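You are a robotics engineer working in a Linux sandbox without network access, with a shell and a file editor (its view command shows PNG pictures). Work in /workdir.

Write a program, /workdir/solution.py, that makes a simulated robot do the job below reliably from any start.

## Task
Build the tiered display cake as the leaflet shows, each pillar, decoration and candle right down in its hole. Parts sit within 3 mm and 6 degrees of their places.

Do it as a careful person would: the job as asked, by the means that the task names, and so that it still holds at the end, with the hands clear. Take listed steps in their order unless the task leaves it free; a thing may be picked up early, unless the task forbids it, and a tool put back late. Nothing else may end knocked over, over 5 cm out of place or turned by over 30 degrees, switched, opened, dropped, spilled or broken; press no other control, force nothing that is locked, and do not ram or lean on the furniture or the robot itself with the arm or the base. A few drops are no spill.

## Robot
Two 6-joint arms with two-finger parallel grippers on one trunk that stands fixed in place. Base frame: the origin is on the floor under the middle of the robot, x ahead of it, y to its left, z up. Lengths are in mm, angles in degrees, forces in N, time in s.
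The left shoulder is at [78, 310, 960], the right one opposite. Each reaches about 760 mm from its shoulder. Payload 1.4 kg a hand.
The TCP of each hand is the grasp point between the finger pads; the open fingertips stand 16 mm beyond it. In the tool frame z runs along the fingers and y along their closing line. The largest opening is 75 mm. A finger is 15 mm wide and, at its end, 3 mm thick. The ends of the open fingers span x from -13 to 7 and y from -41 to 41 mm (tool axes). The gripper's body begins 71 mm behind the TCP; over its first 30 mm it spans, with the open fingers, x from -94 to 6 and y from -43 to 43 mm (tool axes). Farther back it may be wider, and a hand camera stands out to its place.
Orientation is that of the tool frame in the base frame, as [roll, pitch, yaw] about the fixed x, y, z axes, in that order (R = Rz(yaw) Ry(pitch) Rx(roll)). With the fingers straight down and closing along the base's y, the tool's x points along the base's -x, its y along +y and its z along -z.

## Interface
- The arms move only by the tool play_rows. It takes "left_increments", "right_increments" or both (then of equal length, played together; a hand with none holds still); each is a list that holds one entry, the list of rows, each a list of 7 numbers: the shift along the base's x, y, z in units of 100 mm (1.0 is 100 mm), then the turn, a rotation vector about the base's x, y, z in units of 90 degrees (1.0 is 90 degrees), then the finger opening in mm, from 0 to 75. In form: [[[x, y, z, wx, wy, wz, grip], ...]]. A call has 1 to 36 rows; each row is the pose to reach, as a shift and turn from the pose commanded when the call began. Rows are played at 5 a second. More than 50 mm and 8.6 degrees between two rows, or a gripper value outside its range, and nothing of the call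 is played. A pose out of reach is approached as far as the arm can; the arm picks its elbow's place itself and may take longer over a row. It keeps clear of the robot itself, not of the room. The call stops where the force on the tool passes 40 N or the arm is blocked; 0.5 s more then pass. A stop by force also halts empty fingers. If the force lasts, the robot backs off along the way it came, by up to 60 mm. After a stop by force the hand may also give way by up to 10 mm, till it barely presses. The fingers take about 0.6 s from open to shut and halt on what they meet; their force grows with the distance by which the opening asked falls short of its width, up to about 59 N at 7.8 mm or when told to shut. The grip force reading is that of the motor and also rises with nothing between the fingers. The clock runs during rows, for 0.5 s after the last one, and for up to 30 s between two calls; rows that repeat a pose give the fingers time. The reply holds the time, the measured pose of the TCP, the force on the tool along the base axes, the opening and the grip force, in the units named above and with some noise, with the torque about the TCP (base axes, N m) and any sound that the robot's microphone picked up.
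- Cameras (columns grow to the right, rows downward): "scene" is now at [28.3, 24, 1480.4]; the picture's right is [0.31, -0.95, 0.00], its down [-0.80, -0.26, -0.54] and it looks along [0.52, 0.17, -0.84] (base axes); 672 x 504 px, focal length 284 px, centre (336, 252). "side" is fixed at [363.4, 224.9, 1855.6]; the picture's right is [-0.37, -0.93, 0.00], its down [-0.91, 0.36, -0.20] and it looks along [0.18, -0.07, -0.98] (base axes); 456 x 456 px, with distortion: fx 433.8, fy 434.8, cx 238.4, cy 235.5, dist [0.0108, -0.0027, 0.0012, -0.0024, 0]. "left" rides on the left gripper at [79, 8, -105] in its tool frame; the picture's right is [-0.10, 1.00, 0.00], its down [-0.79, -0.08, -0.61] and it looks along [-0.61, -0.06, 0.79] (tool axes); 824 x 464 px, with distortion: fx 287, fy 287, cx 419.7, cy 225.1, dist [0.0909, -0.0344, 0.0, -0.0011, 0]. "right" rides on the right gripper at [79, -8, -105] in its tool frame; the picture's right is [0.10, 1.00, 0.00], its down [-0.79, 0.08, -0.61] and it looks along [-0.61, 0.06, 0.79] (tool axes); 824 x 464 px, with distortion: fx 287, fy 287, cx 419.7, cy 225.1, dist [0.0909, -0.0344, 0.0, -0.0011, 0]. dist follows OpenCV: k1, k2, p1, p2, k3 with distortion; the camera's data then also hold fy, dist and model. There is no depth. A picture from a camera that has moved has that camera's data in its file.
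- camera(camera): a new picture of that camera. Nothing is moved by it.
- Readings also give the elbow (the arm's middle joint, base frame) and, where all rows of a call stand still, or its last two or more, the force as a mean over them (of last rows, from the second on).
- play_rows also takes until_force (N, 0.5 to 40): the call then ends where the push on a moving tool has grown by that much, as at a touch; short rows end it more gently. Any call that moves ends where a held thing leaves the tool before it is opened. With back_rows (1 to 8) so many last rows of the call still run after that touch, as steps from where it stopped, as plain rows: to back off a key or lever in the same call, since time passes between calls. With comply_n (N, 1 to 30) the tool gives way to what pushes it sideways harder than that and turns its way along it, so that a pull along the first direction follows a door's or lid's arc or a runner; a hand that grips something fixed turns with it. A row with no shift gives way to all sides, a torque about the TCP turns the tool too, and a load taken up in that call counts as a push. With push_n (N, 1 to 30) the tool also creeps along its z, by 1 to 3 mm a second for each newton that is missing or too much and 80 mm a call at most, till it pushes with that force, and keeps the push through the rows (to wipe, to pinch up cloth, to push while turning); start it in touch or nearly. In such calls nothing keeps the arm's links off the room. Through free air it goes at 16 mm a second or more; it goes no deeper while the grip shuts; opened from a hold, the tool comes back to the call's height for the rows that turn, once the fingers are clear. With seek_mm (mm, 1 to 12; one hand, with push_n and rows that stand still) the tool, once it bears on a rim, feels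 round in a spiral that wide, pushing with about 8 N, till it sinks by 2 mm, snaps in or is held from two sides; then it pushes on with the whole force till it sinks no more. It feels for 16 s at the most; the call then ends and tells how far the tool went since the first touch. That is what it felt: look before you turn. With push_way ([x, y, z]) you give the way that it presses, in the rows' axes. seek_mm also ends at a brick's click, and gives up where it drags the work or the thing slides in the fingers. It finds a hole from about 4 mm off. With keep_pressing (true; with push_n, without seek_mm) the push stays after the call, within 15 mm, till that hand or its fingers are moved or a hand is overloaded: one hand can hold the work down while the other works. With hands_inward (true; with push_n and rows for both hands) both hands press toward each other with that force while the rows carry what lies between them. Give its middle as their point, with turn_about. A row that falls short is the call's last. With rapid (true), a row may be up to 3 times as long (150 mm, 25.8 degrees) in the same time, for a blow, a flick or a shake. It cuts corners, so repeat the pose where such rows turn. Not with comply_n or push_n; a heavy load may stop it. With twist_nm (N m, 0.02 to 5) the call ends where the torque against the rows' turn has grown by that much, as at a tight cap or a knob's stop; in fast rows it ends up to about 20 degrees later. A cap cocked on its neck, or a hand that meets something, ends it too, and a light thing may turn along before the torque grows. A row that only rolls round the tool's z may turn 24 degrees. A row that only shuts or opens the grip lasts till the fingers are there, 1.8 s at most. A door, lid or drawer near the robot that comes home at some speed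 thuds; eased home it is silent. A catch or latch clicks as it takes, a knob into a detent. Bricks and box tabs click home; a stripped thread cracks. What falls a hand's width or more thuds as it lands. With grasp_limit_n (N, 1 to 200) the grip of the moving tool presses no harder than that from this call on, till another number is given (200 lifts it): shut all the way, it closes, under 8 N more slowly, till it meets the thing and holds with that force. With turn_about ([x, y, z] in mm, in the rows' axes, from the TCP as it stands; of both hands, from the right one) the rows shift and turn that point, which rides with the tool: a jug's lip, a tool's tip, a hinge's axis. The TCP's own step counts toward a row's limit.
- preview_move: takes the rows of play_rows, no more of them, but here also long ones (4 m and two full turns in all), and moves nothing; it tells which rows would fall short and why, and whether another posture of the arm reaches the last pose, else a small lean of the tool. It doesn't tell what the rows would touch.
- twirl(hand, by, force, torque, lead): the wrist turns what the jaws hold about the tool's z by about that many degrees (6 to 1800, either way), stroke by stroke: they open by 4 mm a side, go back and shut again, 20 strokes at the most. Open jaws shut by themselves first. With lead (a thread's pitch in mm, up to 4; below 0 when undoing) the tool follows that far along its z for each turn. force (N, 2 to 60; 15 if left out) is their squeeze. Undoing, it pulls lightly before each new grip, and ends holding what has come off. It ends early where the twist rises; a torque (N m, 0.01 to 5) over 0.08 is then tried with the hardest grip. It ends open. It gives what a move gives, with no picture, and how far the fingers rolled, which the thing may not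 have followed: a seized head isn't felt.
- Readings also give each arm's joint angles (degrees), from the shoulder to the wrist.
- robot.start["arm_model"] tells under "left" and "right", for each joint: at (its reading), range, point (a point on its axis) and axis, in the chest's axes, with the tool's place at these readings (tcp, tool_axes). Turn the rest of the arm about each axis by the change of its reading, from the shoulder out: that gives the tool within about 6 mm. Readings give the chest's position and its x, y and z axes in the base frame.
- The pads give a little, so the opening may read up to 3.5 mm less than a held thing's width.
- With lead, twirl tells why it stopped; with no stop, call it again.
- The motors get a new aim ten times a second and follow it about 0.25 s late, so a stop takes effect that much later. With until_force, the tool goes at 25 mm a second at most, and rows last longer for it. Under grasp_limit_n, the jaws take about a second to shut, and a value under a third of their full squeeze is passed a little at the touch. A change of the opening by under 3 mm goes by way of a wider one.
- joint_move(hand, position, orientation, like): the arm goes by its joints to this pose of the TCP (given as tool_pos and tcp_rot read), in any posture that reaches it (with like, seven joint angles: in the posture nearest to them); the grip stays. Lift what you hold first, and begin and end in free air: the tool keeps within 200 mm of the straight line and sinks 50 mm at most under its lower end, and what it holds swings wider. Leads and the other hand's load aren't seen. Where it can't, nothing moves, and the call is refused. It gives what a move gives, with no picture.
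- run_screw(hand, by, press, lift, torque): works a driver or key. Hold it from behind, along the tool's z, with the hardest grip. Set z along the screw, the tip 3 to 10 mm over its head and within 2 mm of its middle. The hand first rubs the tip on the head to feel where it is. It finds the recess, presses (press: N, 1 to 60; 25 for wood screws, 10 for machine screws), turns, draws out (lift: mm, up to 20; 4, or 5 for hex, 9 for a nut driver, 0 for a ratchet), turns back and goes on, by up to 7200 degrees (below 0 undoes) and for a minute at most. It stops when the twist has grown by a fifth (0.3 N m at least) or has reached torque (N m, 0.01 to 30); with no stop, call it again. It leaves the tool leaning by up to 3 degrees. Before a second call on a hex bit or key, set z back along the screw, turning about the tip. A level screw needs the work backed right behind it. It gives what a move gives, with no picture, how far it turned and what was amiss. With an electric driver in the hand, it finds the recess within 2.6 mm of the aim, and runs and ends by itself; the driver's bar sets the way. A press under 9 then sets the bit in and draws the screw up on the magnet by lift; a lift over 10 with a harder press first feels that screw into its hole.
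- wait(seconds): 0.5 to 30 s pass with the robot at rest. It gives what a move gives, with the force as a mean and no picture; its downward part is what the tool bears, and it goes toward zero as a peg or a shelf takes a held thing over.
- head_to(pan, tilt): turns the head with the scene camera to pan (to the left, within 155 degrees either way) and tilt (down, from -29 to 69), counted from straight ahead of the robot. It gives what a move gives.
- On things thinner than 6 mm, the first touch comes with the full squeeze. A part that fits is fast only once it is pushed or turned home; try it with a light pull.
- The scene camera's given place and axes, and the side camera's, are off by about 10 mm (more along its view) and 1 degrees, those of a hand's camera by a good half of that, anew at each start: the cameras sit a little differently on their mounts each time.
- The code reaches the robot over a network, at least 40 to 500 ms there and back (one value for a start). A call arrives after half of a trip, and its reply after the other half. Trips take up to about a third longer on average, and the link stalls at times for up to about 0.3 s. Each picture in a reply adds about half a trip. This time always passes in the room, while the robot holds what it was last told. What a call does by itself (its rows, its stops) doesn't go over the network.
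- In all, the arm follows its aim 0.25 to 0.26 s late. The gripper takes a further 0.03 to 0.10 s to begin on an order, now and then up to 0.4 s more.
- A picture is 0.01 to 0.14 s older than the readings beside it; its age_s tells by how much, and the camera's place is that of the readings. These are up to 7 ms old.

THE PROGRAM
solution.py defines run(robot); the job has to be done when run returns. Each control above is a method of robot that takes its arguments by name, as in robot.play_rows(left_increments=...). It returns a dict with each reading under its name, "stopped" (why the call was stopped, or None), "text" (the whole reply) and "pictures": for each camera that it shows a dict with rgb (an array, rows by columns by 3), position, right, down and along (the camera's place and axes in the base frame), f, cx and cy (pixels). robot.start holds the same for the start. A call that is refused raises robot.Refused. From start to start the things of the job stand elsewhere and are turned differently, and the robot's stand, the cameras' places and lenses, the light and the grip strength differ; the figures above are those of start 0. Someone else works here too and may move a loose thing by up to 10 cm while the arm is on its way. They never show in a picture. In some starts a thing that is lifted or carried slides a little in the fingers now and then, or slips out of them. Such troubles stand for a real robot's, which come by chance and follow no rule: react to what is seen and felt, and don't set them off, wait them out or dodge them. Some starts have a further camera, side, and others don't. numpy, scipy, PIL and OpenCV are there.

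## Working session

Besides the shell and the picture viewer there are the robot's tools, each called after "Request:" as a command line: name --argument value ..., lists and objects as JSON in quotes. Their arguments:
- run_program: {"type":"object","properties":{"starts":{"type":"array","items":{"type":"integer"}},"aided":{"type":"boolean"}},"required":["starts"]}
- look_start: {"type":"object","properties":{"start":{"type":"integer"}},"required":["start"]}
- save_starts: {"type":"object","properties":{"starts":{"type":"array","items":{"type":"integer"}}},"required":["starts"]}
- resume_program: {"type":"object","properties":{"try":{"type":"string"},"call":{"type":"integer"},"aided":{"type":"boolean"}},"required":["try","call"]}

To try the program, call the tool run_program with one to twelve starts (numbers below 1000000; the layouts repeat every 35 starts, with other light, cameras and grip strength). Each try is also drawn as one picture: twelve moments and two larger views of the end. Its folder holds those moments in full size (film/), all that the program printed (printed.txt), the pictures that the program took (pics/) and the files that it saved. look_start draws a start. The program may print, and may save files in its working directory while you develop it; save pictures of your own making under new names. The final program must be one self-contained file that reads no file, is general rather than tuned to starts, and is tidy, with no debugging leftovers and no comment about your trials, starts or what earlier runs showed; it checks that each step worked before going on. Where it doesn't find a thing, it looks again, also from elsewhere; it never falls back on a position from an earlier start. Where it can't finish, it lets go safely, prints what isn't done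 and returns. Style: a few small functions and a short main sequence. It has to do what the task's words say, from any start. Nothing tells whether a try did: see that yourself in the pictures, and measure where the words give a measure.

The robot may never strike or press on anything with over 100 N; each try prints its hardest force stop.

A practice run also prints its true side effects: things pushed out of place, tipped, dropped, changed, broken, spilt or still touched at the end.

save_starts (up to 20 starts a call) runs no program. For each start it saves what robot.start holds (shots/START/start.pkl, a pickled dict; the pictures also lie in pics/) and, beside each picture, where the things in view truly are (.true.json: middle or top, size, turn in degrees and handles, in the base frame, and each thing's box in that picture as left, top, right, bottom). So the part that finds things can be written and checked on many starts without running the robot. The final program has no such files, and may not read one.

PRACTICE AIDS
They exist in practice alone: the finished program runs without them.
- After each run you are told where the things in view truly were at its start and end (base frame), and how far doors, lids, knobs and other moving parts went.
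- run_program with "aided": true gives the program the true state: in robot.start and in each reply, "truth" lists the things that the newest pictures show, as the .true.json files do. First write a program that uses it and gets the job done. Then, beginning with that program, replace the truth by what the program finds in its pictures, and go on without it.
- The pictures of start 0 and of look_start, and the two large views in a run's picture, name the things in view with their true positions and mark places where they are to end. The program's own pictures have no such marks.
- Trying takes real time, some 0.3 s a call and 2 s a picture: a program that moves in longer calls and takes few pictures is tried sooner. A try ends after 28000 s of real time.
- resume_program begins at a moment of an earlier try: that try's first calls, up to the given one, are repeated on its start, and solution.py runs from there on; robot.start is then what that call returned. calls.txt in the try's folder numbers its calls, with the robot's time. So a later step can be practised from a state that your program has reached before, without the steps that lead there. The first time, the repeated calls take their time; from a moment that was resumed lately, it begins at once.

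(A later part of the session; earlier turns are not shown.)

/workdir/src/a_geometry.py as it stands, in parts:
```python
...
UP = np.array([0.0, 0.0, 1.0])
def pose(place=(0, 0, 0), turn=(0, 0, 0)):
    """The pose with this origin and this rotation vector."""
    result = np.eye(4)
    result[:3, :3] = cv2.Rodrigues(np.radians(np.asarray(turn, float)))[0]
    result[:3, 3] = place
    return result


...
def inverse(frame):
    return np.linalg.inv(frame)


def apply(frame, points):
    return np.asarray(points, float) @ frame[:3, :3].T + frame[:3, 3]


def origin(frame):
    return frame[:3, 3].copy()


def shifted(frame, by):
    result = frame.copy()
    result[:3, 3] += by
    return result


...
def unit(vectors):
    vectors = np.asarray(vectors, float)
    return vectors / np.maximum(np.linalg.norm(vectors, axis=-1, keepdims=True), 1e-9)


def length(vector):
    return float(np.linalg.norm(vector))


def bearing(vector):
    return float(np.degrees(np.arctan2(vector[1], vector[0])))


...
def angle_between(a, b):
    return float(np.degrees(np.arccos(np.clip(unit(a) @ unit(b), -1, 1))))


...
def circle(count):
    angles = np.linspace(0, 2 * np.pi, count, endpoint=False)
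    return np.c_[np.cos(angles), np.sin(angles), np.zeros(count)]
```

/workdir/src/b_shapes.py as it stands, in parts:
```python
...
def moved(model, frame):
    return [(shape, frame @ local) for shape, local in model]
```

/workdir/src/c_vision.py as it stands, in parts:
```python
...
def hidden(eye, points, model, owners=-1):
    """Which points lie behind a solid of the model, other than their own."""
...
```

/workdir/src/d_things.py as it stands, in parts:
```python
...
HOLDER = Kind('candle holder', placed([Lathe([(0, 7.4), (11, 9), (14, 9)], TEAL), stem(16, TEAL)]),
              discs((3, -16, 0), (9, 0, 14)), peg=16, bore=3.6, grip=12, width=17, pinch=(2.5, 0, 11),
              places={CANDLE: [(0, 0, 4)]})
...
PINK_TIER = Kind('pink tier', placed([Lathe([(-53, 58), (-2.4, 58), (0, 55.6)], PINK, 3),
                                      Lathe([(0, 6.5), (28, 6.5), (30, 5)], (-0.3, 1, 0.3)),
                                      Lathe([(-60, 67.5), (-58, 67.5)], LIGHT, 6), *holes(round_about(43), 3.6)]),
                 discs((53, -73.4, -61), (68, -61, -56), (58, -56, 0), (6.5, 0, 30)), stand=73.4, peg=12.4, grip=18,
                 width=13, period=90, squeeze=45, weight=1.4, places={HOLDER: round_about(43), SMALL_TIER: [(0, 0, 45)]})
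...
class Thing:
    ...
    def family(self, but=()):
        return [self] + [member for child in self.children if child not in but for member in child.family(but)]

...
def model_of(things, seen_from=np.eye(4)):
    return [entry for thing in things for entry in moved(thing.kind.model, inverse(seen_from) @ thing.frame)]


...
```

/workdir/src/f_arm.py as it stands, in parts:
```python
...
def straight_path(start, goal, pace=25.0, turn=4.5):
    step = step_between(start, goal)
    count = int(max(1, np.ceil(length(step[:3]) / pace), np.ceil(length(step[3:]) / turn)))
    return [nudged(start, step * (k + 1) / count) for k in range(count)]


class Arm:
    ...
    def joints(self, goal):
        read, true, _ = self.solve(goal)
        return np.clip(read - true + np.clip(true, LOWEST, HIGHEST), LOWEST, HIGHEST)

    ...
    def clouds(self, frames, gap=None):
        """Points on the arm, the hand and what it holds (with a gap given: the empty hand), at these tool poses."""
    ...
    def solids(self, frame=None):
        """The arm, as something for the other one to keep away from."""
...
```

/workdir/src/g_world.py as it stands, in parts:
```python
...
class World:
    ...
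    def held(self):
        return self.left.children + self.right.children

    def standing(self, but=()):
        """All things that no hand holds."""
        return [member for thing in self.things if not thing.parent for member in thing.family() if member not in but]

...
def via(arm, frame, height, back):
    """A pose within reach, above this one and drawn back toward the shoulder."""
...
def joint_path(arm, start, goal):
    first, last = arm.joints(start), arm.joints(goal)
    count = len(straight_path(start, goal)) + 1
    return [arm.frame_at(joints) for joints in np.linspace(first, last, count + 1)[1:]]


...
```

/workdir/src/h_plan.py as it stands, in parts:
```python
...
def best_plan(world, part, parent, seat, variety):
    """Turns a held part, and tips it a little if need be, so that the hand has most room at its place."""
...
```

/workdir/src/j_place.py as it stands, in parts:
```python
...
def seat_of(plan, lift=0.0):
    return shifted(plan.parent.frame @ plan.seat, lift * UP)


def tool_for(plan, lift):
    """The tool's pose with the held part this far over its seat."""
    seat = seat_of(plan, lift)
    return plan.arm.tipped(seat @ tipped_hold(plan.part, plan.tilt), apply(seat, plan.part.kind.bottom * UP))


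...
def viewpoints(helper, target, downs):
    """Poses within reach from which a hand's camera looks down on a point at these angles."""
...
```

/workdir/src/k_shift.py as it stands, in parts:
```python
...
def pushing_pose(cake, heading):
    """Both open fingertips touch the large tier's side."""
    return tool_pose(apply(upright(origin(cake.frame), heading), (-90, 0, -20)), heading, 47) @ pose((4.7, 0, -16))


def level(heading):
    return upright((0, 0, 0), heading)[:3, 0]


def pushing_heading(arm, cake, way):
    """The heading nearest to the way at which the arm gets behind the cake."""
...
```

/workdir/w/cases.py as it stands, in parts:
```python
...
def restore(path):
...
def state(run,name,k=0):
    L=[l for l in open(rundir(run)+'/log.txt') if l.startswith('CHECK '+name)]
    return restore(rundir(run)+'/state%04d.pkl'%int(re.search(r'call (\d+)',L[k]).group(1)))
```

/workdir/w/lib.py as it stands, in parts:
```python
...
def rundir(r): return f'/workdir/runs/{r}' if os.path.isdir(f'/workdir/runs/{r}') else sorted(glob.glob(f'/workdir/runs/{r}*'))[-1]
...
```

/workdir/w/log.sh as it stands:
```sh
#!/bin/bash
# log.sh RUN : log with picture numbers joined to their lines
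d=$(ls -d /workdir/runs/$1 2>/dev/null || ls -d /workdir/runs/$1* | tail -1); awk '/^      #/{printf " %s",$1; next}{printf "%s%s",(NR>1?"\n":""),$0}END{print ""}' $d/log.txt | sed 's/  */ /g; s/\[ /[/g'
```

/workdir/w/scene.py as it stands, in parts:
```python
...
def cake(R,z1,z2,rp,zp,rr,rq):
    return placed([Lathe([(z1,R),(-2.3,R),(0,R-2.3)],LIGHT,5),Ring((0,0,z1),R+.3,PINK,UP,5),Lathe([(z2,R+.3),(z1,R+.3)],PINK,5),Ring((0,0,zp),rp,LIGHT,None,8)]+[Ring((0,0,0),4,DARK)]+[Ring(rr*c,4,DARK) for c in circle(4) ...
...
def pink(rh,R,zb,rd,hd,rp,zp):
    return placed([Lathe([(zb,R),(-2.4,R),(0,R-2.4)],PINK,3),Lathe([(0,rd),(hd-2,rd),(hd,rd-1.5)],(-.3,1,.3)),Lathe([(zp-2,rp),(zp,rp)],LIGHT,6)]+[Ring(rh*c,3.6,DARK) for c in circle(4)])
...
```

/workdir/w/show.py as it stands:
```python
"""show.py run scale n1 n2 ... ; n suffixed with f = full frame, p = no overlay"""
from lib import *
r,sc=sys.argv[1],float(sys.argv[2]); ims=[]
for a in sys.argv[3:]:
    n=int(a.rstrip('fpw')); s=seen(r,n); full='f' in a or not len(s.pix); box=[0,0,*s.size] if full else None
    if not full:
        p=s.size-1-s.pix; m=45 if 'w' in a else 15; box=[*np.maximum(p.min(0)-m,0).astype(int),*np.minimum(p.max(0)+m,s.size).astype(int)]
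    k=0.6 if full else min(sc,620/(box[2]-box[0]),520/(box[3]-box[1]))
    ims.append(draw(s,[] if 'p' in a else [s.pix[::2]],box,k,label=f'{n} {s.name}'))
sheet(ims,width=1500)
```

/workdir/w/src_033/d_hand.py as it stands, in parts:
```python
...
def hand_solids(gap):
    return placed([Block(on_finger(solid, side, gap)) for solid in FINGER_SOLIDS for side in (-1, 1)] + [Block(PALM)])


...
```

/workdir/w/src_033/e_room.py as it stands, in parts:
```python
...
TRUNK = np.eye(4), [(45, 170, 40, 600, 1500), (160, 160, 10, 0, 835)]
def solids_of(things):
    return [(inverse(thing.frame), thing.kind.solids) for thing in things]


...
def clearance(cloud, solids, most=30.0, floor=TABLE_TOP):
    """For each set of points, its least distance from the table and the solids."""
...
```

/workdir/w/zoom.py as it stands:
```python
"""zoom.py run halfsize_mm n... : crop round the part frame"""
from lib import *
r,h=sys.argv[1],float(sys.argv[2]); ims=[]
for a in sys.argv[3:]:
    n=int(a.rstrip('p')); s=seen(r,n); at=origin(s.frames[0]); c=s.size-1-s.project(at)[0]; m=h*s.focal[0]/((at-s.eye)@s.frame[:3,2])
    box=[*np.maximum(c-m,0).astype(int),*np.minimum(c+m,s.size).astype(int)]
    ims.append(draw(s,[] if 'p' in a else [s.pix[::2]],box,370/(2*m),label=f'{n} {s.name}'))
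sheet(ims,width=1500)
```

```bash
cd /workdir; w/log.sh 034_start68 | grep -B6 -A12 "^SHORT" | cut -c1-320; w/log.sh 034_start71 | grep -B4 -A8 "^SHORT" | cut -c1-320; for d in runs/034*; do echo $d; grep "SEATED heart" $d/log.txt; grep "SEATED small\|SEATED pink" $d/log.txt; done
```

```text
 moved heart [0.2 0.1 0.2 0.4 0.3 1.0]
 adjust l/large tier 0.61(432) l/heart 0.73(108) r/large tier 0.85(609) r/heart 0.87(108) #290 #291
SEATED heart 0.80 216 [0.2 0.1 0.2 0.4 0.3 1.0]
CHECK heart call 847 sim 2700.70 real 2875 cpu 347
 travel right [230.0 -530.0 1050.0] rise 0 0 spare 12.0 [30.0 30.0] 29
 travel left [344.9 179.7 809.5] rise 30 60 spare 0.9 [18.1 22.9] 17
SHORT 850 ["left hand out of reach, approached as far as the arm can: row 14 (row 14: the arm would meet the robot's body; short by 11.0 mm and 1.0 degrees)"]
TROUBLE the left hand found no free way
CHECK trouble call 850 sim 2715.60 real 2881 cpu 348
 travel left [230.0 530.0 1050.0] rise 0 0 spare 12.0 [30.0 30.0] 19
 travel left [344.9 179.7 809.5] rise 60 0 spare 4.9 [30.0 22.9] 22
 sight left large tier [0.9 -0.7 -2.8 -0.3 0.9 0.1] share 0.81 682
 sight left large tier [-1.7 -6.9 0.4 0.1 -0.1 -0.5] share 0.81 660
PUSHED -10.00 [556.8 142.7 822.0] 2.95 home [572.6 148.5 822.0] 3.83
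 travel left [230.0 530.0 1050.0] rise 30 0 spare 0.8 [26.7 30.0] 23
CHECK END call 859 sim 2745.00 real 2908 cpu 350
SEATED heart 0.84 215 [0.5 0.7 0.1 -0.4 0.4 -0.8]
CHECK heart call 756 sim 1965.30 real 2268 cpu 332
 travel right [230.0 -530.0 1050.0] rise 0 0 spare 10.9 [30.0 28.9] 29
 travel left [348.7 174.6 809.5] rise 30 60 spare 2.2 [18.5 22.9] 17
SHORT 759 ["left hand out of reach, approached as far as the arm can: row 14 (row 14: the arm would meet the robot's body; short by 8.0 mm and 0.0 degrees)"]
TROUBLE the left hand found no free way
CHECK trouble call 759 sim 1978.60 real 2274 cpu 333
 travel left [230.0 530.0 1050.0] rise 0 0 spare 12.0 [30.0 30.0] 19
 travel left [348.7 174.6 809.5] rise 60 0 spare 4.9 [30.0 22.9] 22
 sight left large tier [-2.2 1.2 -0.1 -0.1 0.6 1.5] share 0.86 685
 sight left large tier [-1.9 -8.4 0.7 0.0 -0.2 -0.7] share 0.87 685
PUSHED -15.00 [524.7 130.9 822.0] -3.20 home [583.2 166.0 822.0] -5.01
 travel left [412.2 65.9 809.5] rise 0 60 spare 4.9 [24.8 22.9] 18
runs/034_start60
SEATED heart 0.77 216 [ 0.1  0.3  0.2 -0.2  0.2 -0.1]
SEATED pink tier 0.92 557 [ 0.1  0.8 -2.0 -0.8  0.3  0.1]
SEATED small tier 0.86 402 [-0.2  0.1 -0.3  0.3 -0.1 -0.0]
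runs/034_start61
SEATED heart 0.85 215 [ 0.4  0.5  0.4 -0.2  0.5  0.1]
SEATED pink tier 0.92 576 [ 0.2  0.4 -1.7 -0.7  0.3  0.0]
SEATED small tier 0.93 406 [ 0.0 -0.6  0.2 -0.3  0.3  0.0]
runs/034_start62
SEATED heart 0.86 216 [ 0.1  0.1  0.1 -0.2 -0.1 -1.2]
SEATED pink tier 0.93 603 [ 0.5  0.2 -2.0 -0.6  0.3 -0.4]
SEATED small tier 0.88 404 [ 0.1 -0.5  0.3 -0.3  0.2  0.0]
runs/034_start63
SEATED heart 0.85 206 [-0.4  0.2  0.3  0.2  0.1  0.7]
SEATED pink tier 0.89 583 [-0.2  0.3 -2.0 -0.6  0.0  0.3]
SEATED small tier 0.77 407 [-0.7  0.0  0.3  0.0  0.2  0.0]
runs/034_start64
SEATED heart 0.82 216 [ 0.2  0.3  0.2 -1.1 -0.3  1.2]
SEATED pink tier 0.92 621 [ 0.0  0.4 -1.9 -0.7  0.1  0.4]
SEATED small tier 0.90 398 [-0.1 -0.5  0.3 -0.5  0.2  0.0]
runs/034_start68
SEATED heart 0.80 216 [0.2 0.1 0.2 0.4 0.3 1.0]
SEATED pink tier 0.93 586 [ 0.2  0.4 -1.6 -1.0  0.3 -0.5]
SEATED small tier 0.90 402 [ 0.3 -0.4  0.3 -0.4  0.3  0.0]
runs/034_start70
SEATED pink tier 0.92 579 [ 0.0  0.1 -2.0 -0.6  0.4 -0.1]
runs/034_start71
SEATED heart 0.84 215 [ 0.5  0.7  0.1 -0.4  0.4 -0.8]
SEATED pink tier 0.92 570 [ 0.6  0.2 -2.2 -0.6  0.3 -0.1]
SEATED small tier 0.93 401 [ 0.4 -0.1  0.1 -0.2  0.3 -0.0]
```

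```bash
cd /workdir; w/log.sh 034_start62 | awk '/^PLAN candle/{c++} c==1' | cut -c1-200 | head -70
```

```text
PLAN candle holder left [30.0 -37.5 0.0 9.7 -0.1] [482.8 -120.2 766.0]
 travel right [230.0 -530.0 1050.0] rise 0 0 spare 1.8 [17.4 29.1] 32
 travel left [430.7 -68.5 898.8] rise 90 0 spare 12.0 [30.0 30.0] 20
 repeat 0.90 0.60
 repeat 0.90 0.59
 sight left low rack [-39.2 6.1 8.2 -0.9 0.4 -2.8] share 0.90 860
```

```bash
cd /workdir; w/log.sh 034_start62 | awk '/^PLAN candle [lr]/{c++} c==1' | grep -v "moved\|settle\|repeat" | cut -c1-200 | head -70
```

```text
PLAN candle left [40.0 -45.0 0.0 18.1 14.9] [492.1 -110.0 746.0]
 travel right [230.0 -530.0 1050.0] rise 0 0 spare 11.9 [29.9 30.0] 30
 travel left [438.0 -57.8 912.7] rise 0 60 spare 12.0 [10.0 30.0] 20
 sight left low rack [1.9 2.8 5.1 -0.5 -0.6 0.2] share 0.90 652
 travel left [489.0 -101.7 850.7] rise 0 0 spare 4.6 [30.0 22.6] 7
 sight left low rack [2.6 1.1 0.4 -0.2 0.0 0.2] share 0.86 589
 adjust l/low rack 0.87(516) l/candle 0.81(73) #218
 sight left low rack [-0.5 -0.8 -0.6 -0.1 -0.1 0.1] share 0.74 653
 adjust l/low rack 0.79(580) l/candle 0.27(73) #219
 grasp miss [0.7 -0.6 -0.9 0.0 -0.0 0.0]
 gripped candle 6.90 [-0.2 -0.2 0.3 -0.1 0.1 -0.1] 26.00
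 lifted 6.90 [-1.0 0.1 -1.4 0.1 0.1 -0.1] [-1.2 0.8 -1.6]
 try [-0.1 -0.3 0.0 -0.3 0.1 0.0] 0.58 74
 try [3.7 -5.1 9.9 -3.6 -2.5 0.0] 0.69 56
 in hand 1 [3.7 -5.1 9.9 -3.6 -2.5 0.0] 0.69
SEATING 0 4.61 7.32 7.32
 side view 15.00 126 0.17
 side view 70 94 0.17
 travel left [487.0 163.8 1062.4] rise 0 0 spare 5.3 [23.3 30.0] 17
 try [-0.3 0.1 -0.4 0.1 0.2 0.0] 0.75 57
 in hand 1 [-0.3 0.1 -0.4 0.1 0.2 0.0] 0.75
 sight left large tier [-0.7 3.4 -5.8 0.5 -0.3 -0.0] share 0.98 47
TROUBLE the large tier is not where it was
CHECK trouble call 631 sim 1818.10 real 1967 cpu 299
 travel left [230.0 530.0 1050.0] rise 0 0 spare 12.0 [30.0 30.0] 21
 travel right [330.1 30.0 1081.0] rise 0 0 spare 10.0 [30.0 28.0] 26
 sight right large tier [-0.9 -3.9 -0.3 -0.0 -0.3 0.1] share 0.93 1012
 travel right [230.0 -530.0 1050.0] rise 0 0 spare 11.9 [29.9 30.0] 26
SEATING 0 4.56 7.65 7.65
 side view 15.00 128 0.17
 side view 70 99 0.17
 travel left [484.6 160.1 1062.7] rise 0 0 spare 12.0 [30.0 30.0] 21
 try [-0.6 0.1 -0.9 0.1 0.4 0.0] 0.76 58
 in hand 1 [-0.6 0.1 -0.9 0.1 0.4 0.0] 0.76
 sight left large tier [0.3 5.0 -4.7 0.5 -0.5 -0.0] share 0.94 84
 adjust l/large tier 0.90(84) l/candle holder 0.00(0) l/candle 0.76(58) #220
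 tip [-0.5 -6.2 74.6] tilt [-0.3 0.9 -0.1] True
 adjust l/large tier 0.65(307) l/candle holder 0.00(0) l/candle 0.69(29) #221
 tip [0.7 -0.0 17.1] tilt [0.1 -0.6 0.6] True
 adjust l/large tier 0.75(304) l/candle holder 0.00(0) l/candle 0.64(25) #222
 tip [0.9 -0.0 15.2] tilt [0.4 -0.9 1.1] True
 adjust l/large tier 0.65(286) l/candle holder 0.00(0) l/candle 0.69(29) #223
 tip [4.5 0.2 15.2] tilt [-0.2 -0.1 -0.2] True
 adjust l/large tier 0.67(308) l/candle holder 0.00(0) l/candle 0.64(25) #224
 tip [1.0 -0.7 14.9] tilt [-0.0 -0.0 -0.1] True
 adjust l/large tier 0.71(329) l/candle holder 0.00(0) l/candle 0.31(13) #225
 tip [3.7 -0.1 5.0] tilt [0.7 0.5 -0.0] True
 adjust l/large tier 0.68(330) l/candle holder 0.00(0) l/candle 0.18(11) #226
 tip [3.4 -0.1 5.5] tilt [-0.2 -1.3 0.0] True
 adjust l/large tier 0.69(328) l/candle holder 0.00(0) l/candle 0.18(11) #227
 tip [3.9 -0.6 5.4] tilt [-0.2 -1.1 -0.1] True
 adjust l/large tier 0.67(269) l/candle 1.00(57) #228
SEATED candle 1.00 57 [0.0 -0.2 -1.1 0.3 0.0 -0.0]
CHECK candle call 663 sim 1928.70 real 2179 cpu 307
```

```bash
cd /workdir/w; python3 show.py 034_start62 3 218f 219f 220f 221f 222f 225f 228f; python3 -c "
from lib import *
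import shutil; shutil.copy('a.png','b.png')"; python3 zoom.py 034_start62 70 218 219 220 221 222 225 227 228
```

```text
(no output)
```

View /workdir/w/b.png

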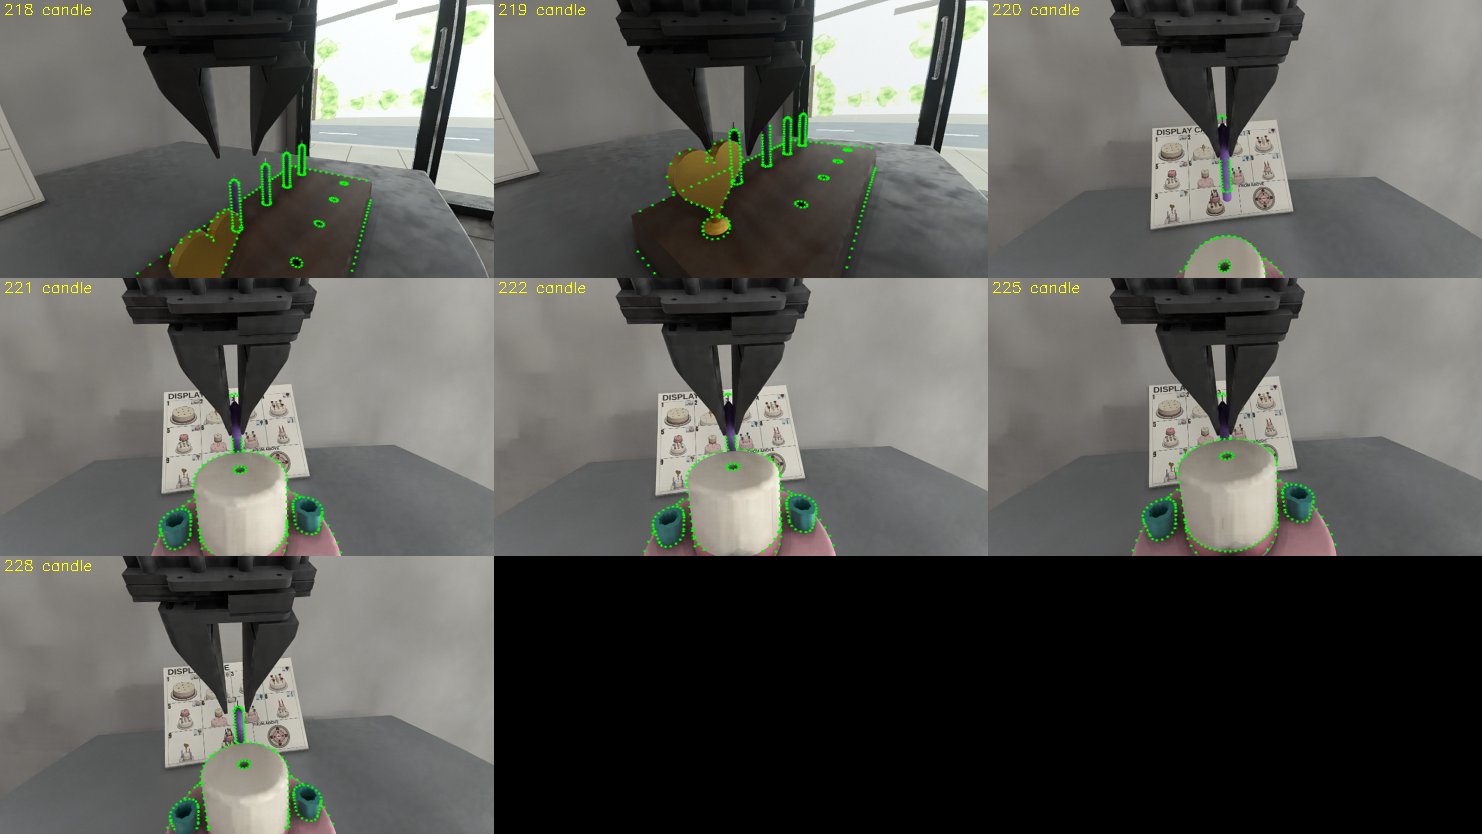

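View /workdir/w/a.png

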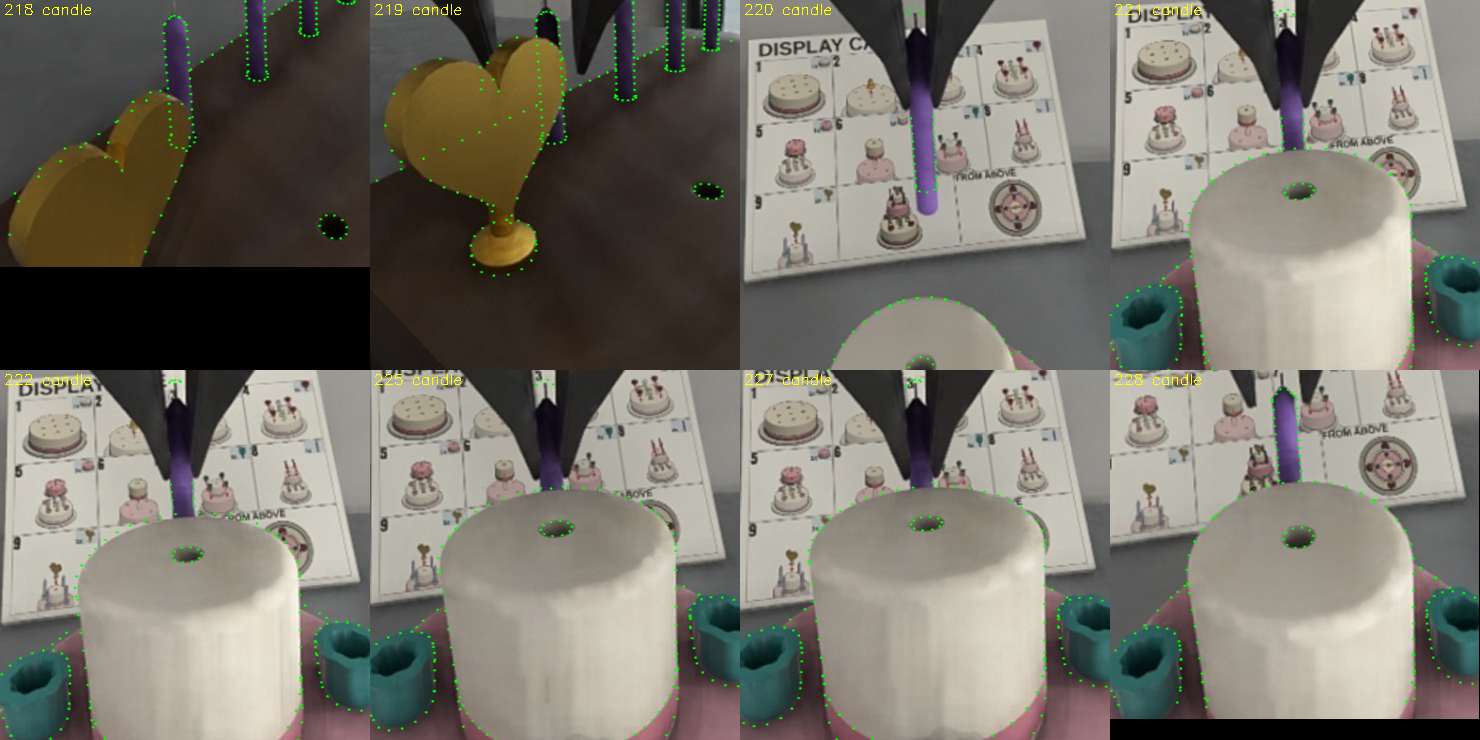

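```bash
cd /workdir; w/log.sh 034_start64 | awk '/^PLAN candle [lr]/{c++} c>=3' | grep -v "moved\|settle\|repeat\|travel" | cut -c1-200 | head -62; echo; for d in runs/034* runs/033*; do w/log.sh $(basename $d) | awk '/^PLAN/{p=$2 $3} /side view/{printf "%s:%s ",substr(p,1,7),$NF} END{print ""}' | tr ' ' '\n' | awk -F: '$2<0.35 && $2!=""' | tr '\n' ' '; echo; done
```

```text
PLAN candle left [45.0 -30.0 -82.5 24.4 12.7] [460.7 -189.7 746.0]
 sight left low rack [-4.0 -7.2 2.2 -0.9 -0.1 -0.2] share 0.96 275
 sight left low rack [-1.0 0.4 0.4 0.1 -0.0 0.2] share 0.95 231
 adjust l/low rack 0.93(156) l/candle 0.99(75) #234
 sight left low rack [-0.1 -0.8 -1.1 -0.4 -0.2 0.1] share 0.90 369
 adjust l/low rack 0.87(295) l/candle 0.92(74) #235
 grasp miss [-0.1 0.2 0.5 -0.2 0.1 -0.0]
 gripped candle 7.10 [0.5 -0.1 0.4 0.0 -0.2 0.1] 16.70
 lifted 7.10 [0.0 0.4 -4.3 0.3 0.2 -0.0] [0.3 -0.1 -2.0]
 try [0.4 -1.2 0.9 -1.0 -0.5 0.0] 0.89 74
 in hand 1 [0.4 -1.2 0.9 -1.0 -0.5 0.0] 0.89
SEATING 0 -77.99 12.70 12.70
 side view 15.00 123 0.11
 side view 70 87 0.43
 try [0.2 0.2 0.3 0.2 -0.0 0.0] 0.96 73
 in hand 1 [0.2 0.2 0.3 0.2 -0.0 0.0] 0.96
 sight left large tier [-0.3 2.4 -5.6 0.9 -0.9 -0.1] share 0.81 510
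 sight right large tier [2.5 5.4 -1.3 0.5 0.5 1.2] share 0.90 262
 adjust l/large tier 0.80(495) l/candle holder 1.00(13) l/candle 0.96(72) r/large tier 0.90(262) r/candle holder 0.00(0) r/candle 0.81(80) #236 #237
 tip [26.8 3.4 77.8] tilt [-0.8 -3.8 0.2] True
 adjust l/large tier 0.77(474) l/candle holder 1.00(55) l/candle 0.95(75) r/large tier 0.90(251) r/candle holder 0.00(0) r/candle 0.69(55) #238 #239
 tip [-0.3 0.8 14.7] tilt [0.4 -0.1 -0.1] True
 adjust l/large tier 0.79(509) l/candle holder 1.00(55) l/candle 0.90(51) r/large tier 0.91(248) r/candle holder 0.00(0) r/candle 0.41(32) #240 #241
POOR
 try [-0.1 0.2 -0.7 0.1 -0.1 -0.0] 0.88 51
 in hand 1 [-0.1 0.2 -0.7 0.1 -0.1 -0.0] 0.88
 sight left large tier [0.0 -0.2 -0.0 -0.0 0.0 0.1] share 0.81 563
 sight right large tier [0.5 0.4 0.1 0.2 -0.3 -0.1] share 0.91 246
 adjust l/large tier 0.78(510) l/candle holder 1.00(55) l/candle 0.88(51) r/large tier 0.91(248) r/candle holder 0.00(0) r/candle 0.41(32) #242 #243
POOR
 try [0.0 0.3 0.1 0.2 -0.1 -0.0] 0.70 84
 try [0.0 0.2 0.1 0.1 -0.1 -0.0] 0.60 84
 try [3.6 3.5 1.0 2.3 -4.4 -0.2] 0.41 78
 try [-3.9 -2.8 0.2 -1.8 4.6 0.1] 0.18 85
 try [-0.8 5.5 0.4 8.1 1.3 -0.4] 0.51 101
 try [0.8 -5.1 1.0 -7.9 -1.4 0.3] 0.80 63
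 in hand 2 [0.8 -5.1 1.0 -7.9 -1.4 0.3] 0.80
 adjust l/large tier 0.79(510) l/candle holder 0.98(56) l/candle 0.92(52) r/large tier 0.91(248) r/candle holder 0.00(0) r/candle 1.00(12) #244 #245
 tip [-0.1 -3.6 -0.3] tilt [-6.9 0.8 -0.5] True
 adjust l/large tier 0.74(553) l/candle holder 1.00(55) l/candle 0.85(53) r/large tier 0.91(242) r/candle holder 0.00(0) r/candle 0.91(11) #246 #247
 tip [0.1 -0.9 0.2] tilt [0.4 0.2 0.1] True
 adjust l/large tier 0.79(569) l/candle 0.99(88) r/large tier 0.91(240) r/candle 0.95(58) #248 #249
SEATED candle 0.97 146 [0.2 -0.6 -0.1 4.0 1.5 -0.0]
CHECK candle call 704 sim 1935.30 real 2183 cpu 328
PLAN candle left [40.0 -45.0 0.0 18.1 13.4] [489.1 -100.7 746.0]
 sight left low rack [1.1 -2.3 3.3 -0.9 0.5 -0.8] share 0.91 410
 sight left low rack [-1.0 0.7 1.0 -0.0 -0.1 0.1] share 0.86 373
 adjust l/low rack 0.90(298) l/candle 0.79(75) #250
 sight left low rack [1.9 2.7 -0.6 0.0 -0.1 0.2] share 0.74 477
 adjust l/low rack 0.81(404) l/candle 0.34(73) #251
 grasp miss [-0.2 0.8 1.8 0.1 0.2 0.1]
 gripped candle 7.00 [0.5 -0.5 0.3 -0.1 -0.2 -0.0] 16.60
 lifted 7.00 [0.0 -0.4 -3.0 -0.0 0.1 -0.1] [0.3 -0.2 -2.5]
 try [-0.6 -0.4 0.1 -0.3 0.5 0.0] 0.56 73
 try [2.0 -7.1 10.9 -4.6 -1.1 -0.0] 0.77 52
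 in hand 1 [2.0 -7.1 10.9 -4.6 -1.1 -0.0] 0.77
SEATING 0 5.69 11.46 11.46
 side view 15.00 160 0.26
 try [-0.9 0.2 -1.1 0.2 0.7 0.0] 0.80 55
 in hand 1 [-0.9 0.2 -1.1 0.2 0.7 0.0] 0.80
 sight left large tier [0.7 3.4 -2.6 0.7 0.3 -1.0] share 0.68 684
 sight right large tier [-3.1 5.5 1.8 0.8 -0.6 0.1] share 0.85 629

candleh:0.00 candlel:0.04 candlel:0.34 
candleh:0.00 candlel:0.11 
belllef:0.31 candleh:0.00 candlel:0.17 candlel:0.17 candlel:0.17 candlel:0.17 candlel:0.08 
candleh:0.00 candlel:0.04 candlel:0.32 
pinktie:0.25 candleh:0.00 candlel:0.11 candlel:0.26 candlel:0.26 
candleh:0.00 candlel:0.01 candlel:0.15 

candleh:0.00 candlel:0.04 candlel:0.33 
pinktie:0.22 candleh:0.02 candlel:0.12 candlel:0.32 
belllef:0.32 candleh:0.02 candlel:0.13 candlel:0.31 

candleh:0.02 candlel:0.26 candlel:0.31 
pinktie:0.28 
candleh:0.00 candlel:0.04 candlel:0.33 
pinktie:0.24 candleh:0.00 candlel:0.11 
candleh:0.00 candlel:0.08 
candleh:0.07 candlel:0.03 candlel:0.31 
pinktie:0.23 candleh:0.00 candlel:0.08 
pinktie:0.33 candleh:0.25 candlel:0.33 
pinktie:0.34 candleh:0.00 candlel:0.08 
```

```bash
cd /workdir; ls runs/034_start64/pics | wc -l; ls runs/034_start64/pics | tail -4; du -sh runs; df -h /workdir | tail -1; grep -h SEATING runs/034*/log.txt | awk '{print $2}' | sort | uniq -c; for d in runs/034*; do w/log.sh $(basename $d) | awk '/^PLAN/{p=$2 $3} /^SEATING/{if($2!=0) printf "%s:%s(%s,%s) ",p,$2,$4,$5} END{print ""}'; done
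```

```text
740
910_left.json
910_left.png
914_left.json
914_left.png
9.5G	runs
/dev/vda        252G   12G   71G  14% /
      2 -4
    146 0
      4 4

candleholder:-4(3.32,-99.00) 
candleholder:4(3.27,-0.18) 

candleholder:4(3.86,0.51) 
candleholder:4(2.58,-0.65) 

candleholder:4(2.73,-0.52) candleholder:-4(9.07,5.09) 
```

```bash
cd /workdir/w; cat > t2.py <<'E'
from cases import *
W=restore(rundir('034_start62')+'/state0631.pkl')
part=W.held()[0]; pink=[t for t in W.cake.family() if t.kind is PINK_TIER][0]
hs=sorted([t for t in pink.children if t.kind is HOLDER],key=lambda t:-length(origin(t.frame)-W.left.base))
print([origin(h.frame) for h in hs])
plan=best_plan(W,part,hs[0],pose((0,0,4)),0)
arm,helper,kind=plan.arm,W.right,part.kind
for lift in (15,70):
    tool, hovering = tool_for(plan, lift), seat_of(plan, lift)
    target = apply(hovering, kind.bottom * UP)
    frames = list(viewpoints(helper, target, (10,22,35)))
    cloud = helper.clouds(frames)
    first_arm = arm.solids(tool_for(plan, 0)) + arm.solids(tool_for(plan, kind.peg + 60))
    c1=clearance(cloud, solids_of(W.standing()) + [(inverse(hovering), kind.solids), TRUNK], 40); c2=clearance(cloud, first_arm, 60)
    marks = apply(hovering, [(x, y, z) for x, y, _ in 5 * circle(4) for z in np.linspace(kind.bottom, kind.top, 5)])
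    screens = moved(hand_solids(arm.gap), tool) + model_of(W.standing())
    rows=[]
    for f,a,b in zip(frames,c1,c2):
        eye = origin(f @ helper.camera)
        across = np.cross(unit(target - eye), unit(target - origin(tool @ arm.camera)))
        rows.append((bearing(target-eye),90-angle_between(eye-target,UP),length(target-eye),length(across),np.mean(~hidden(eye, marks, screens)),a,b))
    rows=np.array(rows); w=rows[:,3]*rows[:,4]**2*500/(rows[:,2]+200); print(np.c_[rows,w][np.argsort(-w)[:8]]); ok=(rows[:,5]>30)&(rows[:,6]>48); print(np.c_[rows,w][ok][np.argsort(-w[ok])[:4]])
W=state('034_start68','heart'); arm=W.left
goal=None
heading=pushing_heading(arm,W.cake,origin(W.home)-origin(W.cake.frame)); goal=shifted(pushing_pose(W.cake, heading), -25 * level(heading))
start=arm.frame; low=min(start[2,3],goal[2,3])
for rise,back in ((30,60),(60,0)):
    first, second = via(arm, start, low + rise, back), via(arm, goal, low + rise, back)
    path = straight_path(start, first) + joint_path(arm, first, second) + straight_path(second, goal)
    for f in path: print(origin(f),clearance(arm.clouds([f]),[(TRUNK[0],TRUNK[1][:1])],100,floor=0),clearance(arm.clouds([f]),[(TRUNK[0],TRUNK[1][1:])],100,floor=0),arm.joints(f))
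E
python3 t2.py
```

```text
[array([493.82, 164.29, 941.55]), array([454.05, 118.29, 941.51]), array([447.82, 204.06, 941.65]), array([408.05, 158.06, 941.61])]
SEATING 0 4.478030081629129 7.654309204921553 7.654309204921553
[[ 91.94  10.   220.     0.99   0.4   40.    32.33   0.19]
 [ 91.94  10.   220.     0.99   0.4   40.    18.9    0.19]
 [ 76.94  10.   220.     0.95   0.4   40.    31.03   0.18]
 [ 76.94  10.   220.     0.95   0.4   40.    12.53   0.18]
 [ 76.94  10.   220.     0.95   0.4   40.    19.97   0.18]
 [ 76.94  22.   220.     0.91   0.4   40.    -1.69   0.17]
 [ 76.94  22.   220.     0.91   0.4   40.    -8.39   0.17]
 [ 91.94  10.   280.     0.99   0.4   40.    60.     0.17]]
[[ 91.94  10.   280.     0.99   0.4   40.    60.     0.17]
 [ 91.94  10.   280.     0.99   0.4   40.    60.     0.17]
 [ 76.94  10.   280.     0.95   0.4   40.    60.     0.16]
 [ 76.94  10.   280.     0.95   0.4   40.    60.     0.16]]
[[ 91.94  10.   220.     0.99   0.4   40.    27.92   0.19]
 [ 76.94  10.   220.     0.95   0.4   40.    17.18   0.18]
 [ 76.94  10.   220.     0.95   0.4   40.    14.76   0.18]
 [ 76.94  10.   220.     0.95   0.4   40.    28.3    0.18]
 [ 91.94  10.   280.     0.99   0.4   40.    60.     0.17]
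 [ 61.94  10.   220.     0.85   0.4   40.    18.13   0.16]
 [ 61.94  10.   220.     0.85   0.4   40.     5.6    0.16]
 [ 61.94  10.   220.     0.85   0.4   40.     3.45   0.16]]
[[ 91.94  10.   280.     0.99   0.4   40.    60.     0.17]
 [ 76.94  10.   280.     0.95   0.4   40.    60.     0.16]
 [ 76.94  10.   280.     0.95   0.4   40.    60.     0.16]
 [ 76.94  10.   280.     0.95   0.4   40.    60.     0.16]]
[ 454.68  162.86 1062.74] [47.19] [100.] [-24.11  11.01  66.12  67.16  19.18 -23.11]
[ 435.79  169.42 1062.74] [42.98] [100.] [-24.4    6.5   71.35  66.5   19.36 -23.35]
[ 416.9   175.99 1062.74] [43.86] [100.] [-24.73   2.12  76.07  66.25  19.56 -23.62]
[ 414.07  172.92 1043.13] [45.47] [100.] [-25.34   0.34  82.79  60.43  19.44 -22.9 ]
[ 409.53  170.73 1023.08] [43.42] [100.] [-25.94  -1.43  89.51  54.61  19.33 -22.19]
[ 403.3   169.47 1002.77] [41.51] [100.] [-26.55  -3.21  96.23  48.8   19.21 -21.47]
[395.4  169.19 982.35] [40.57] [100.] [-27.16  -4.98 102.95  42.98  19.1  -20.75]
[385.9  169.93 961.99] [40.78] [100.] [-27.76  -6.75 109.66  37.16  18.98 -20.03]
[374.84 171.72 941.83] [42.23] [100.] [-28.37  -8.53 116.38  31.34  18.87 -19.31]
[362.32 174.59 922.05] [40.45] [100.] [-28.98 -10.3  123.1   25.53  18.75 -18.59]
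[348.41 178.55 902.79] [38.5] [78.01] [-29.59 -12.08 129.82  19.71  18.64 -17.88]
[333.21 183.62 884.21] [38.62] [57.13] [-30.19 -13.85 136.54  13.89  18.52 -17.16]
[316.82 189.79 866.43] [38.93] [42.51] [-30.8  -15.62 143.25   8.07  18.41 -16.44]
[299.37 197.05 849.6 ] [36.8] [41.62] [-31.41 -17.4  149.97   2.26  18.29 -15.72]
[314.54 191.25 836.23] [37.84] [38.81] [-30.55  -8.52 148.03  -4.26  17.67 -15.11]
[329.71 185.45 822.85] [38.37] [35.7] [-29.84  -0.41 145.47  -9.35  17.16 -14.59]
[344.88 179.66 809.47] [38.78] [36.49] [-29.23   6.91 142.39 -13.11  16.73 -14.15]
[ 473.58  156.29 1062.74] [56.11] [100.] [-23.85  15.71  60.27  68.25  19.02 -22.9 ]
[ 469.54  153.84 1046.14] [51.02] [100.] [-24.34  13.53  67.19  62.77  18.81 -22.1 ]
[ 463.86  152.21 1028.93] [46.84] [100.] [-24.83  11.36  74.12  57.28  18.6  -21.31]
[ 456.54  151.45 1011.25] [43.75] [100.] [-25.32   9.19  81.04  51.8   18.4  -20.51]
[447.62 151.58 993.23] [41.9] [100.] [-25.81   7.02  87.96  46.32  18.19 -19.72]
[437.13 152.66 975.02] [41.41] [100.] [-26.3    4.85  94.89  40.84  17.98 -18.92]
[425.12 154.69 956.76] [42.3] [100.] [-26.79   2.68 101.81  35.35  17.77 -18.12]
[411.67 157.7  938.59] [43.35] [100.] [-27.28   0.5  108.73  29.87  17.56 -17.33]
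[396.83 161.7  920.64] [40.61] [100.] [-27.76  -1.67 115.66  24.39  17.36 -16.53]
[380.69 166.7  903.06] [39.69] [99.11] [-28.25  -3.84 122.58  18.91  17.15 -15.74]
[363.34 172.69 885.96] [40.78] [76.26] [-28.74  -6.01 129.5   13.43  16.94 -14.94]
[344.88 179.66 869.47] [39.5] [56.63] [-29.23  -8.18 136.43   7.94  16.73 -14.15]
[344.88 179.66 849.47] [39.88] [45.91] [-29.23  -3.91 138.85   1.24  16.73 -14.15]
[344.88 179.66 829.47] [38.96] [37.69] [-29.23   1.14 140.86  -5.81  16.73 -14.15]
[344.88 179.66 809.47] [38.78] [36.49] [-29.23   6.91 142.39 -13.11  16.73 -14.15]
```

```bash
cd /workdir; cp -r src w/src_034; python3 - <<'E'
import glob,re,numpy as np,collections
D=collections.defaultdict(list)
for f in glob.glob('runs/03[34]*/log.txt'):
    for l in open(f):
        m=re.match(r'SEATED ([a-z ]+) (-?[\d.]+) (\d+) \[(.*)\]',l)
        if m: D[m.group(1)].append([float(m.group(2)),int(m.group(3))]+[float(x) for x in m.group(4).split()])
for k,v in D.items():
    v=np.array(v); t=np.hypot(v[:,5],v[:,6]); xy=np.hypot(v[:,2],v[:,3])
    print(k,len(v),'share min %.2f'%v[:,0].min(),'count min',v[:,1].min(),'tilt',np.sort(t)[-5:].round(1),'xy',np.sort(xy)[-3:].round(1),'z',np.sort(v[:,4])[[0,1,-2,-1]],'yaw',abs(v[:,7]).max())
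E
```

```text
bell 20 share min 0.72 count min 277.0 tilt [0.4 0.4 0.4 0.5 0.5] xy [0.7 0.8 0.8] z [0.  0.1 0.3 0.4] yaw 0.0
pillar 81 share min 0.50 count min 288.0 tilt [0.6 0.7 0.7 0.7 0.7] xy [1.  1.  1.1] z [-0.3 -0.3  0.6  0.8] yaw 0.0
rose 80 share min 0.81 count min 75.0 tilt [1.3 1.4 1.4 1.5 1.5] xy [0.8 0.9 0.9] z [-0.9 -0.8  0.   0.1] yaw 0.0
pink tier 20 share min 0.88 count min 557.0 tilt [0.9 0.9 0.9 1.  1. ] xy [0.9 0.9 1.1] z [-2.2 -2.  -1.2 -1.1] yaw 0.9
small tier 17 share min 0.75 count min 391.0 tilt [0.4 0.4 0.5 0.5 0.5] xy [0.6 0.6 0.7] z [-0.3  0.1  0.4  0.4] yaw 0.0
candle holder 70 share min 0.44 count min 25.0 tilt [1.1 1.2 1.2 1.4 1.7] xy [0.7 0.8 1.2] z [-3.6 -2.7  0.4  0.4] yaw 0.0
candle 68 share min 0.80 count min 57.0 tilt [1.4 1.5 1.6 2.1 4.3] xy [0.9 0.9 1. ] z [-1.6 -1.5 -0.2 -0.1] yaw 0.1
heart 18 share min 0.00 count min 191.0 tilt [0.7 0.9 1.1 1.2 1.3] xy [0.6 0.6 0.9] z [ 0.  -0.   0.4  0.5] yaw 1.2
```

```bash
cd /workdir; diff -rq src w/src_034 && echo "src = src_034"; grep -H -A1 "SEATED heart 0.00" runs/03[34]*/log.txt | cut -c1-200; grep -H "SEATED heart" runs/033*/log.txt | cut -c1-120; cat w/dry.py | head -70
```

```text
src = src_034
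runs/033_start61/log.txt:SEATED heart 0.00 216 [ 0.0 -0.0  0.0 -0.0  0.0  0.0]
runs/033_start61/log.txt-    moved right [0.0 0.0 0.0 0.0 0.0 0.0]
--
runs/033_start61/log.txt:SEATED heart 0.00 216 [ 0.0 -0.0  0.0 -0.0  0.0  0.0]
runs/033_start61/log.txt-TROUBLE a heart has fallen
runs/033_start57/log.txt:SEATED heart 0.69 196 [ 0.2 -0.3  0.5  0.1  0.2 -0.1]
runs/033_start58/log.txt:SEATED heart 0.81 216 [ 0.1 -0.0  0.4 -0.5  1.1 -0.2]
runs/033_start61/log.txt:SEATED heart 0.00 216 [ 0.0 -0.0  0.0 -0.0  0.0  0.0]
runs/033_start61/log.txt:SEATED heart 0.00 216 [ 0.0 -0.0  0.0 -0.0  0.0  0.0]
runs/033_start63/log.txt:SEATED heart 0.87 215 [ 0.3 -0.1  0.1 -0.4  1.2  0.3]
runs/033_start64/log.txt:SEATED heart 0.68 191 [ 0.1  0.1  0.3 -0.4 -0.1  0.9]
runs/033_start65/log.txt:SEATED heart 0.83 216 [-0.2  0.6  0.1 -0.3  0.1 -0.6]
runs/033_start66/log.txt:SEATED heart 0.88 216 [ 0.4  0.1  0.3 -0.0  0.4 -0.5]
runs/033_start67/log.txt:SEATED heart 0.88 216 [ 0.2  0.3 -0.0 -0.4  0.8 -0.5]
runs/033_start68/log.txt:SEATED heart 0.85 216 [0.2 0.0 0.1 0.6 0.0 0.5]
runs/033_start69/log.txt:SEATED heart 0.79 204 [-0.5  0.2  0.4 -0.6 -0.3 -1.0]
"""dry run of a solution file on a fake robot with perfect vision: dry.py FILE LAYOUT [faults]"""
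import sys,os,pickle,numpy as np,tempfile,time
src=open(sys.argv[1]).read(); s=int(sys.argv[2]); faults=sys.argv[3:]
lay=pickle.load(open('/workdir/w/lay.pkl','rb'))[s]; start=pickle.load(open(f'/workdir/shots/{s}/start.pkl','rb'))
os.makedirs('/tmp/dry',exist_ok=True); os.chdir('/tmp/dry'); os.system('rm -f /tmp/dry/*')
exec(compile(src,sys.argv[1],'exec'),globals())
def SEEN(*a): pass
class Fake:
    class Refused(Exception): pass
    def __init__(r):
        r.start=start; r.T={}; r.gap={}; r.M={}; r.n=0; r.width=0
        for side in ('left','right'):
            T=pose(start[side+'_tool_pos']); T[:3,:3]=Rotation.from_euler('xyz',start[side+'_tcp_rot'],degrees=True).as_matrix()
            r.T[side]=T; r.gap[side]=75.; r.M[side]=inverse(T)@camera_pose(start['pictures'][side])
    def reply(r):
        r.n+=1; out=dict(stopped=None,text='',time_s=r.n,pictures={})
        for side,T in r.T.items():
            out[side+'_tool_pos']=origin(T).tolist(); out[side+'_tcp_rot']=Rotation.from_matrix(T[:3,:3]).as_euler('xyz',degrees=True).tolist()
            out[side+'_finger_gap']=r.gap[side]; out[side+'_finger_force']=0.; out[side+'_contact_force']=[0,0,0]
        return out
    def play_rows(r,left_increments=None,right_increments=None,**k):
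        for side,rows in (('left',left_increments),('right',right_increments)):
            if rows:
                a=np.array(rows[0]); assert 1<=len(a)<=36 and np.isfinite(a).all() and 0<=a[:,6].min() and a[:,6].max()<=75
                fr=[r.T[side]]+[nudged(r.T[side],row[:6]*np.repeat([100,90],3)) for row in a]
                for p,q in zip(fr,fr[1:]): d=step_between(p,q); assert length(d[:3])<=50 and length(d[3:])<=8.6,d
                r.T[side]=fr[-1]; r.gap[side]=max(a[-1,6],r.width)
        return r.reply()
    def wait(r,seconds): return r.reply()
    def head_to(r,pan,tilt): return r.reply()
    def camera(r,camera):
        p=dict(start['pictures'][camera])
        if camera in r.T: C=r.T[camera]@r.M[camera]; p.update(position=origin(C),right=C[:3,0],down=C[:3,1],along=C[:3,2])
        return dict(stopped=None,text='',pictures={camera:p})
R=Fake(); FRICTION=FRICTION*0.01
def find_edges(shot,pixels,normals,colours,reach): return np.zeros(len(pixels)),np.full(len(pixels),20.)
def best_shift(*a): return np.zeros(2)
def fit_turn(shot,model,frame,*a): return Fit(frame,1,100)
def table_margin(*a): return 260.
def survey(world,things):
    for t,k in zip(things,('cake','pink','small','L','R')): t.put(upright((*origin(lay[k])[:2],740+t.kind.stand),yaw_of(lay[k])),None); world.things.append(t)
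Arm.dip=lambda self,d: self.move(shifted(self.frame,-d*UP)); Arm.drift=lambda self,p: np.zeros(3)
_grasp=take_hold
def take_hold(world,arm,part,hold): R.width=part.kind.width-.5; return _grasp(world,arm,part,hold)
for f in faults: exec(open('/workdir/w/'+f).read())
t=time.time(); run(R); print('calls',R.n,'cpu %.0f'%(time.time()-t))
```

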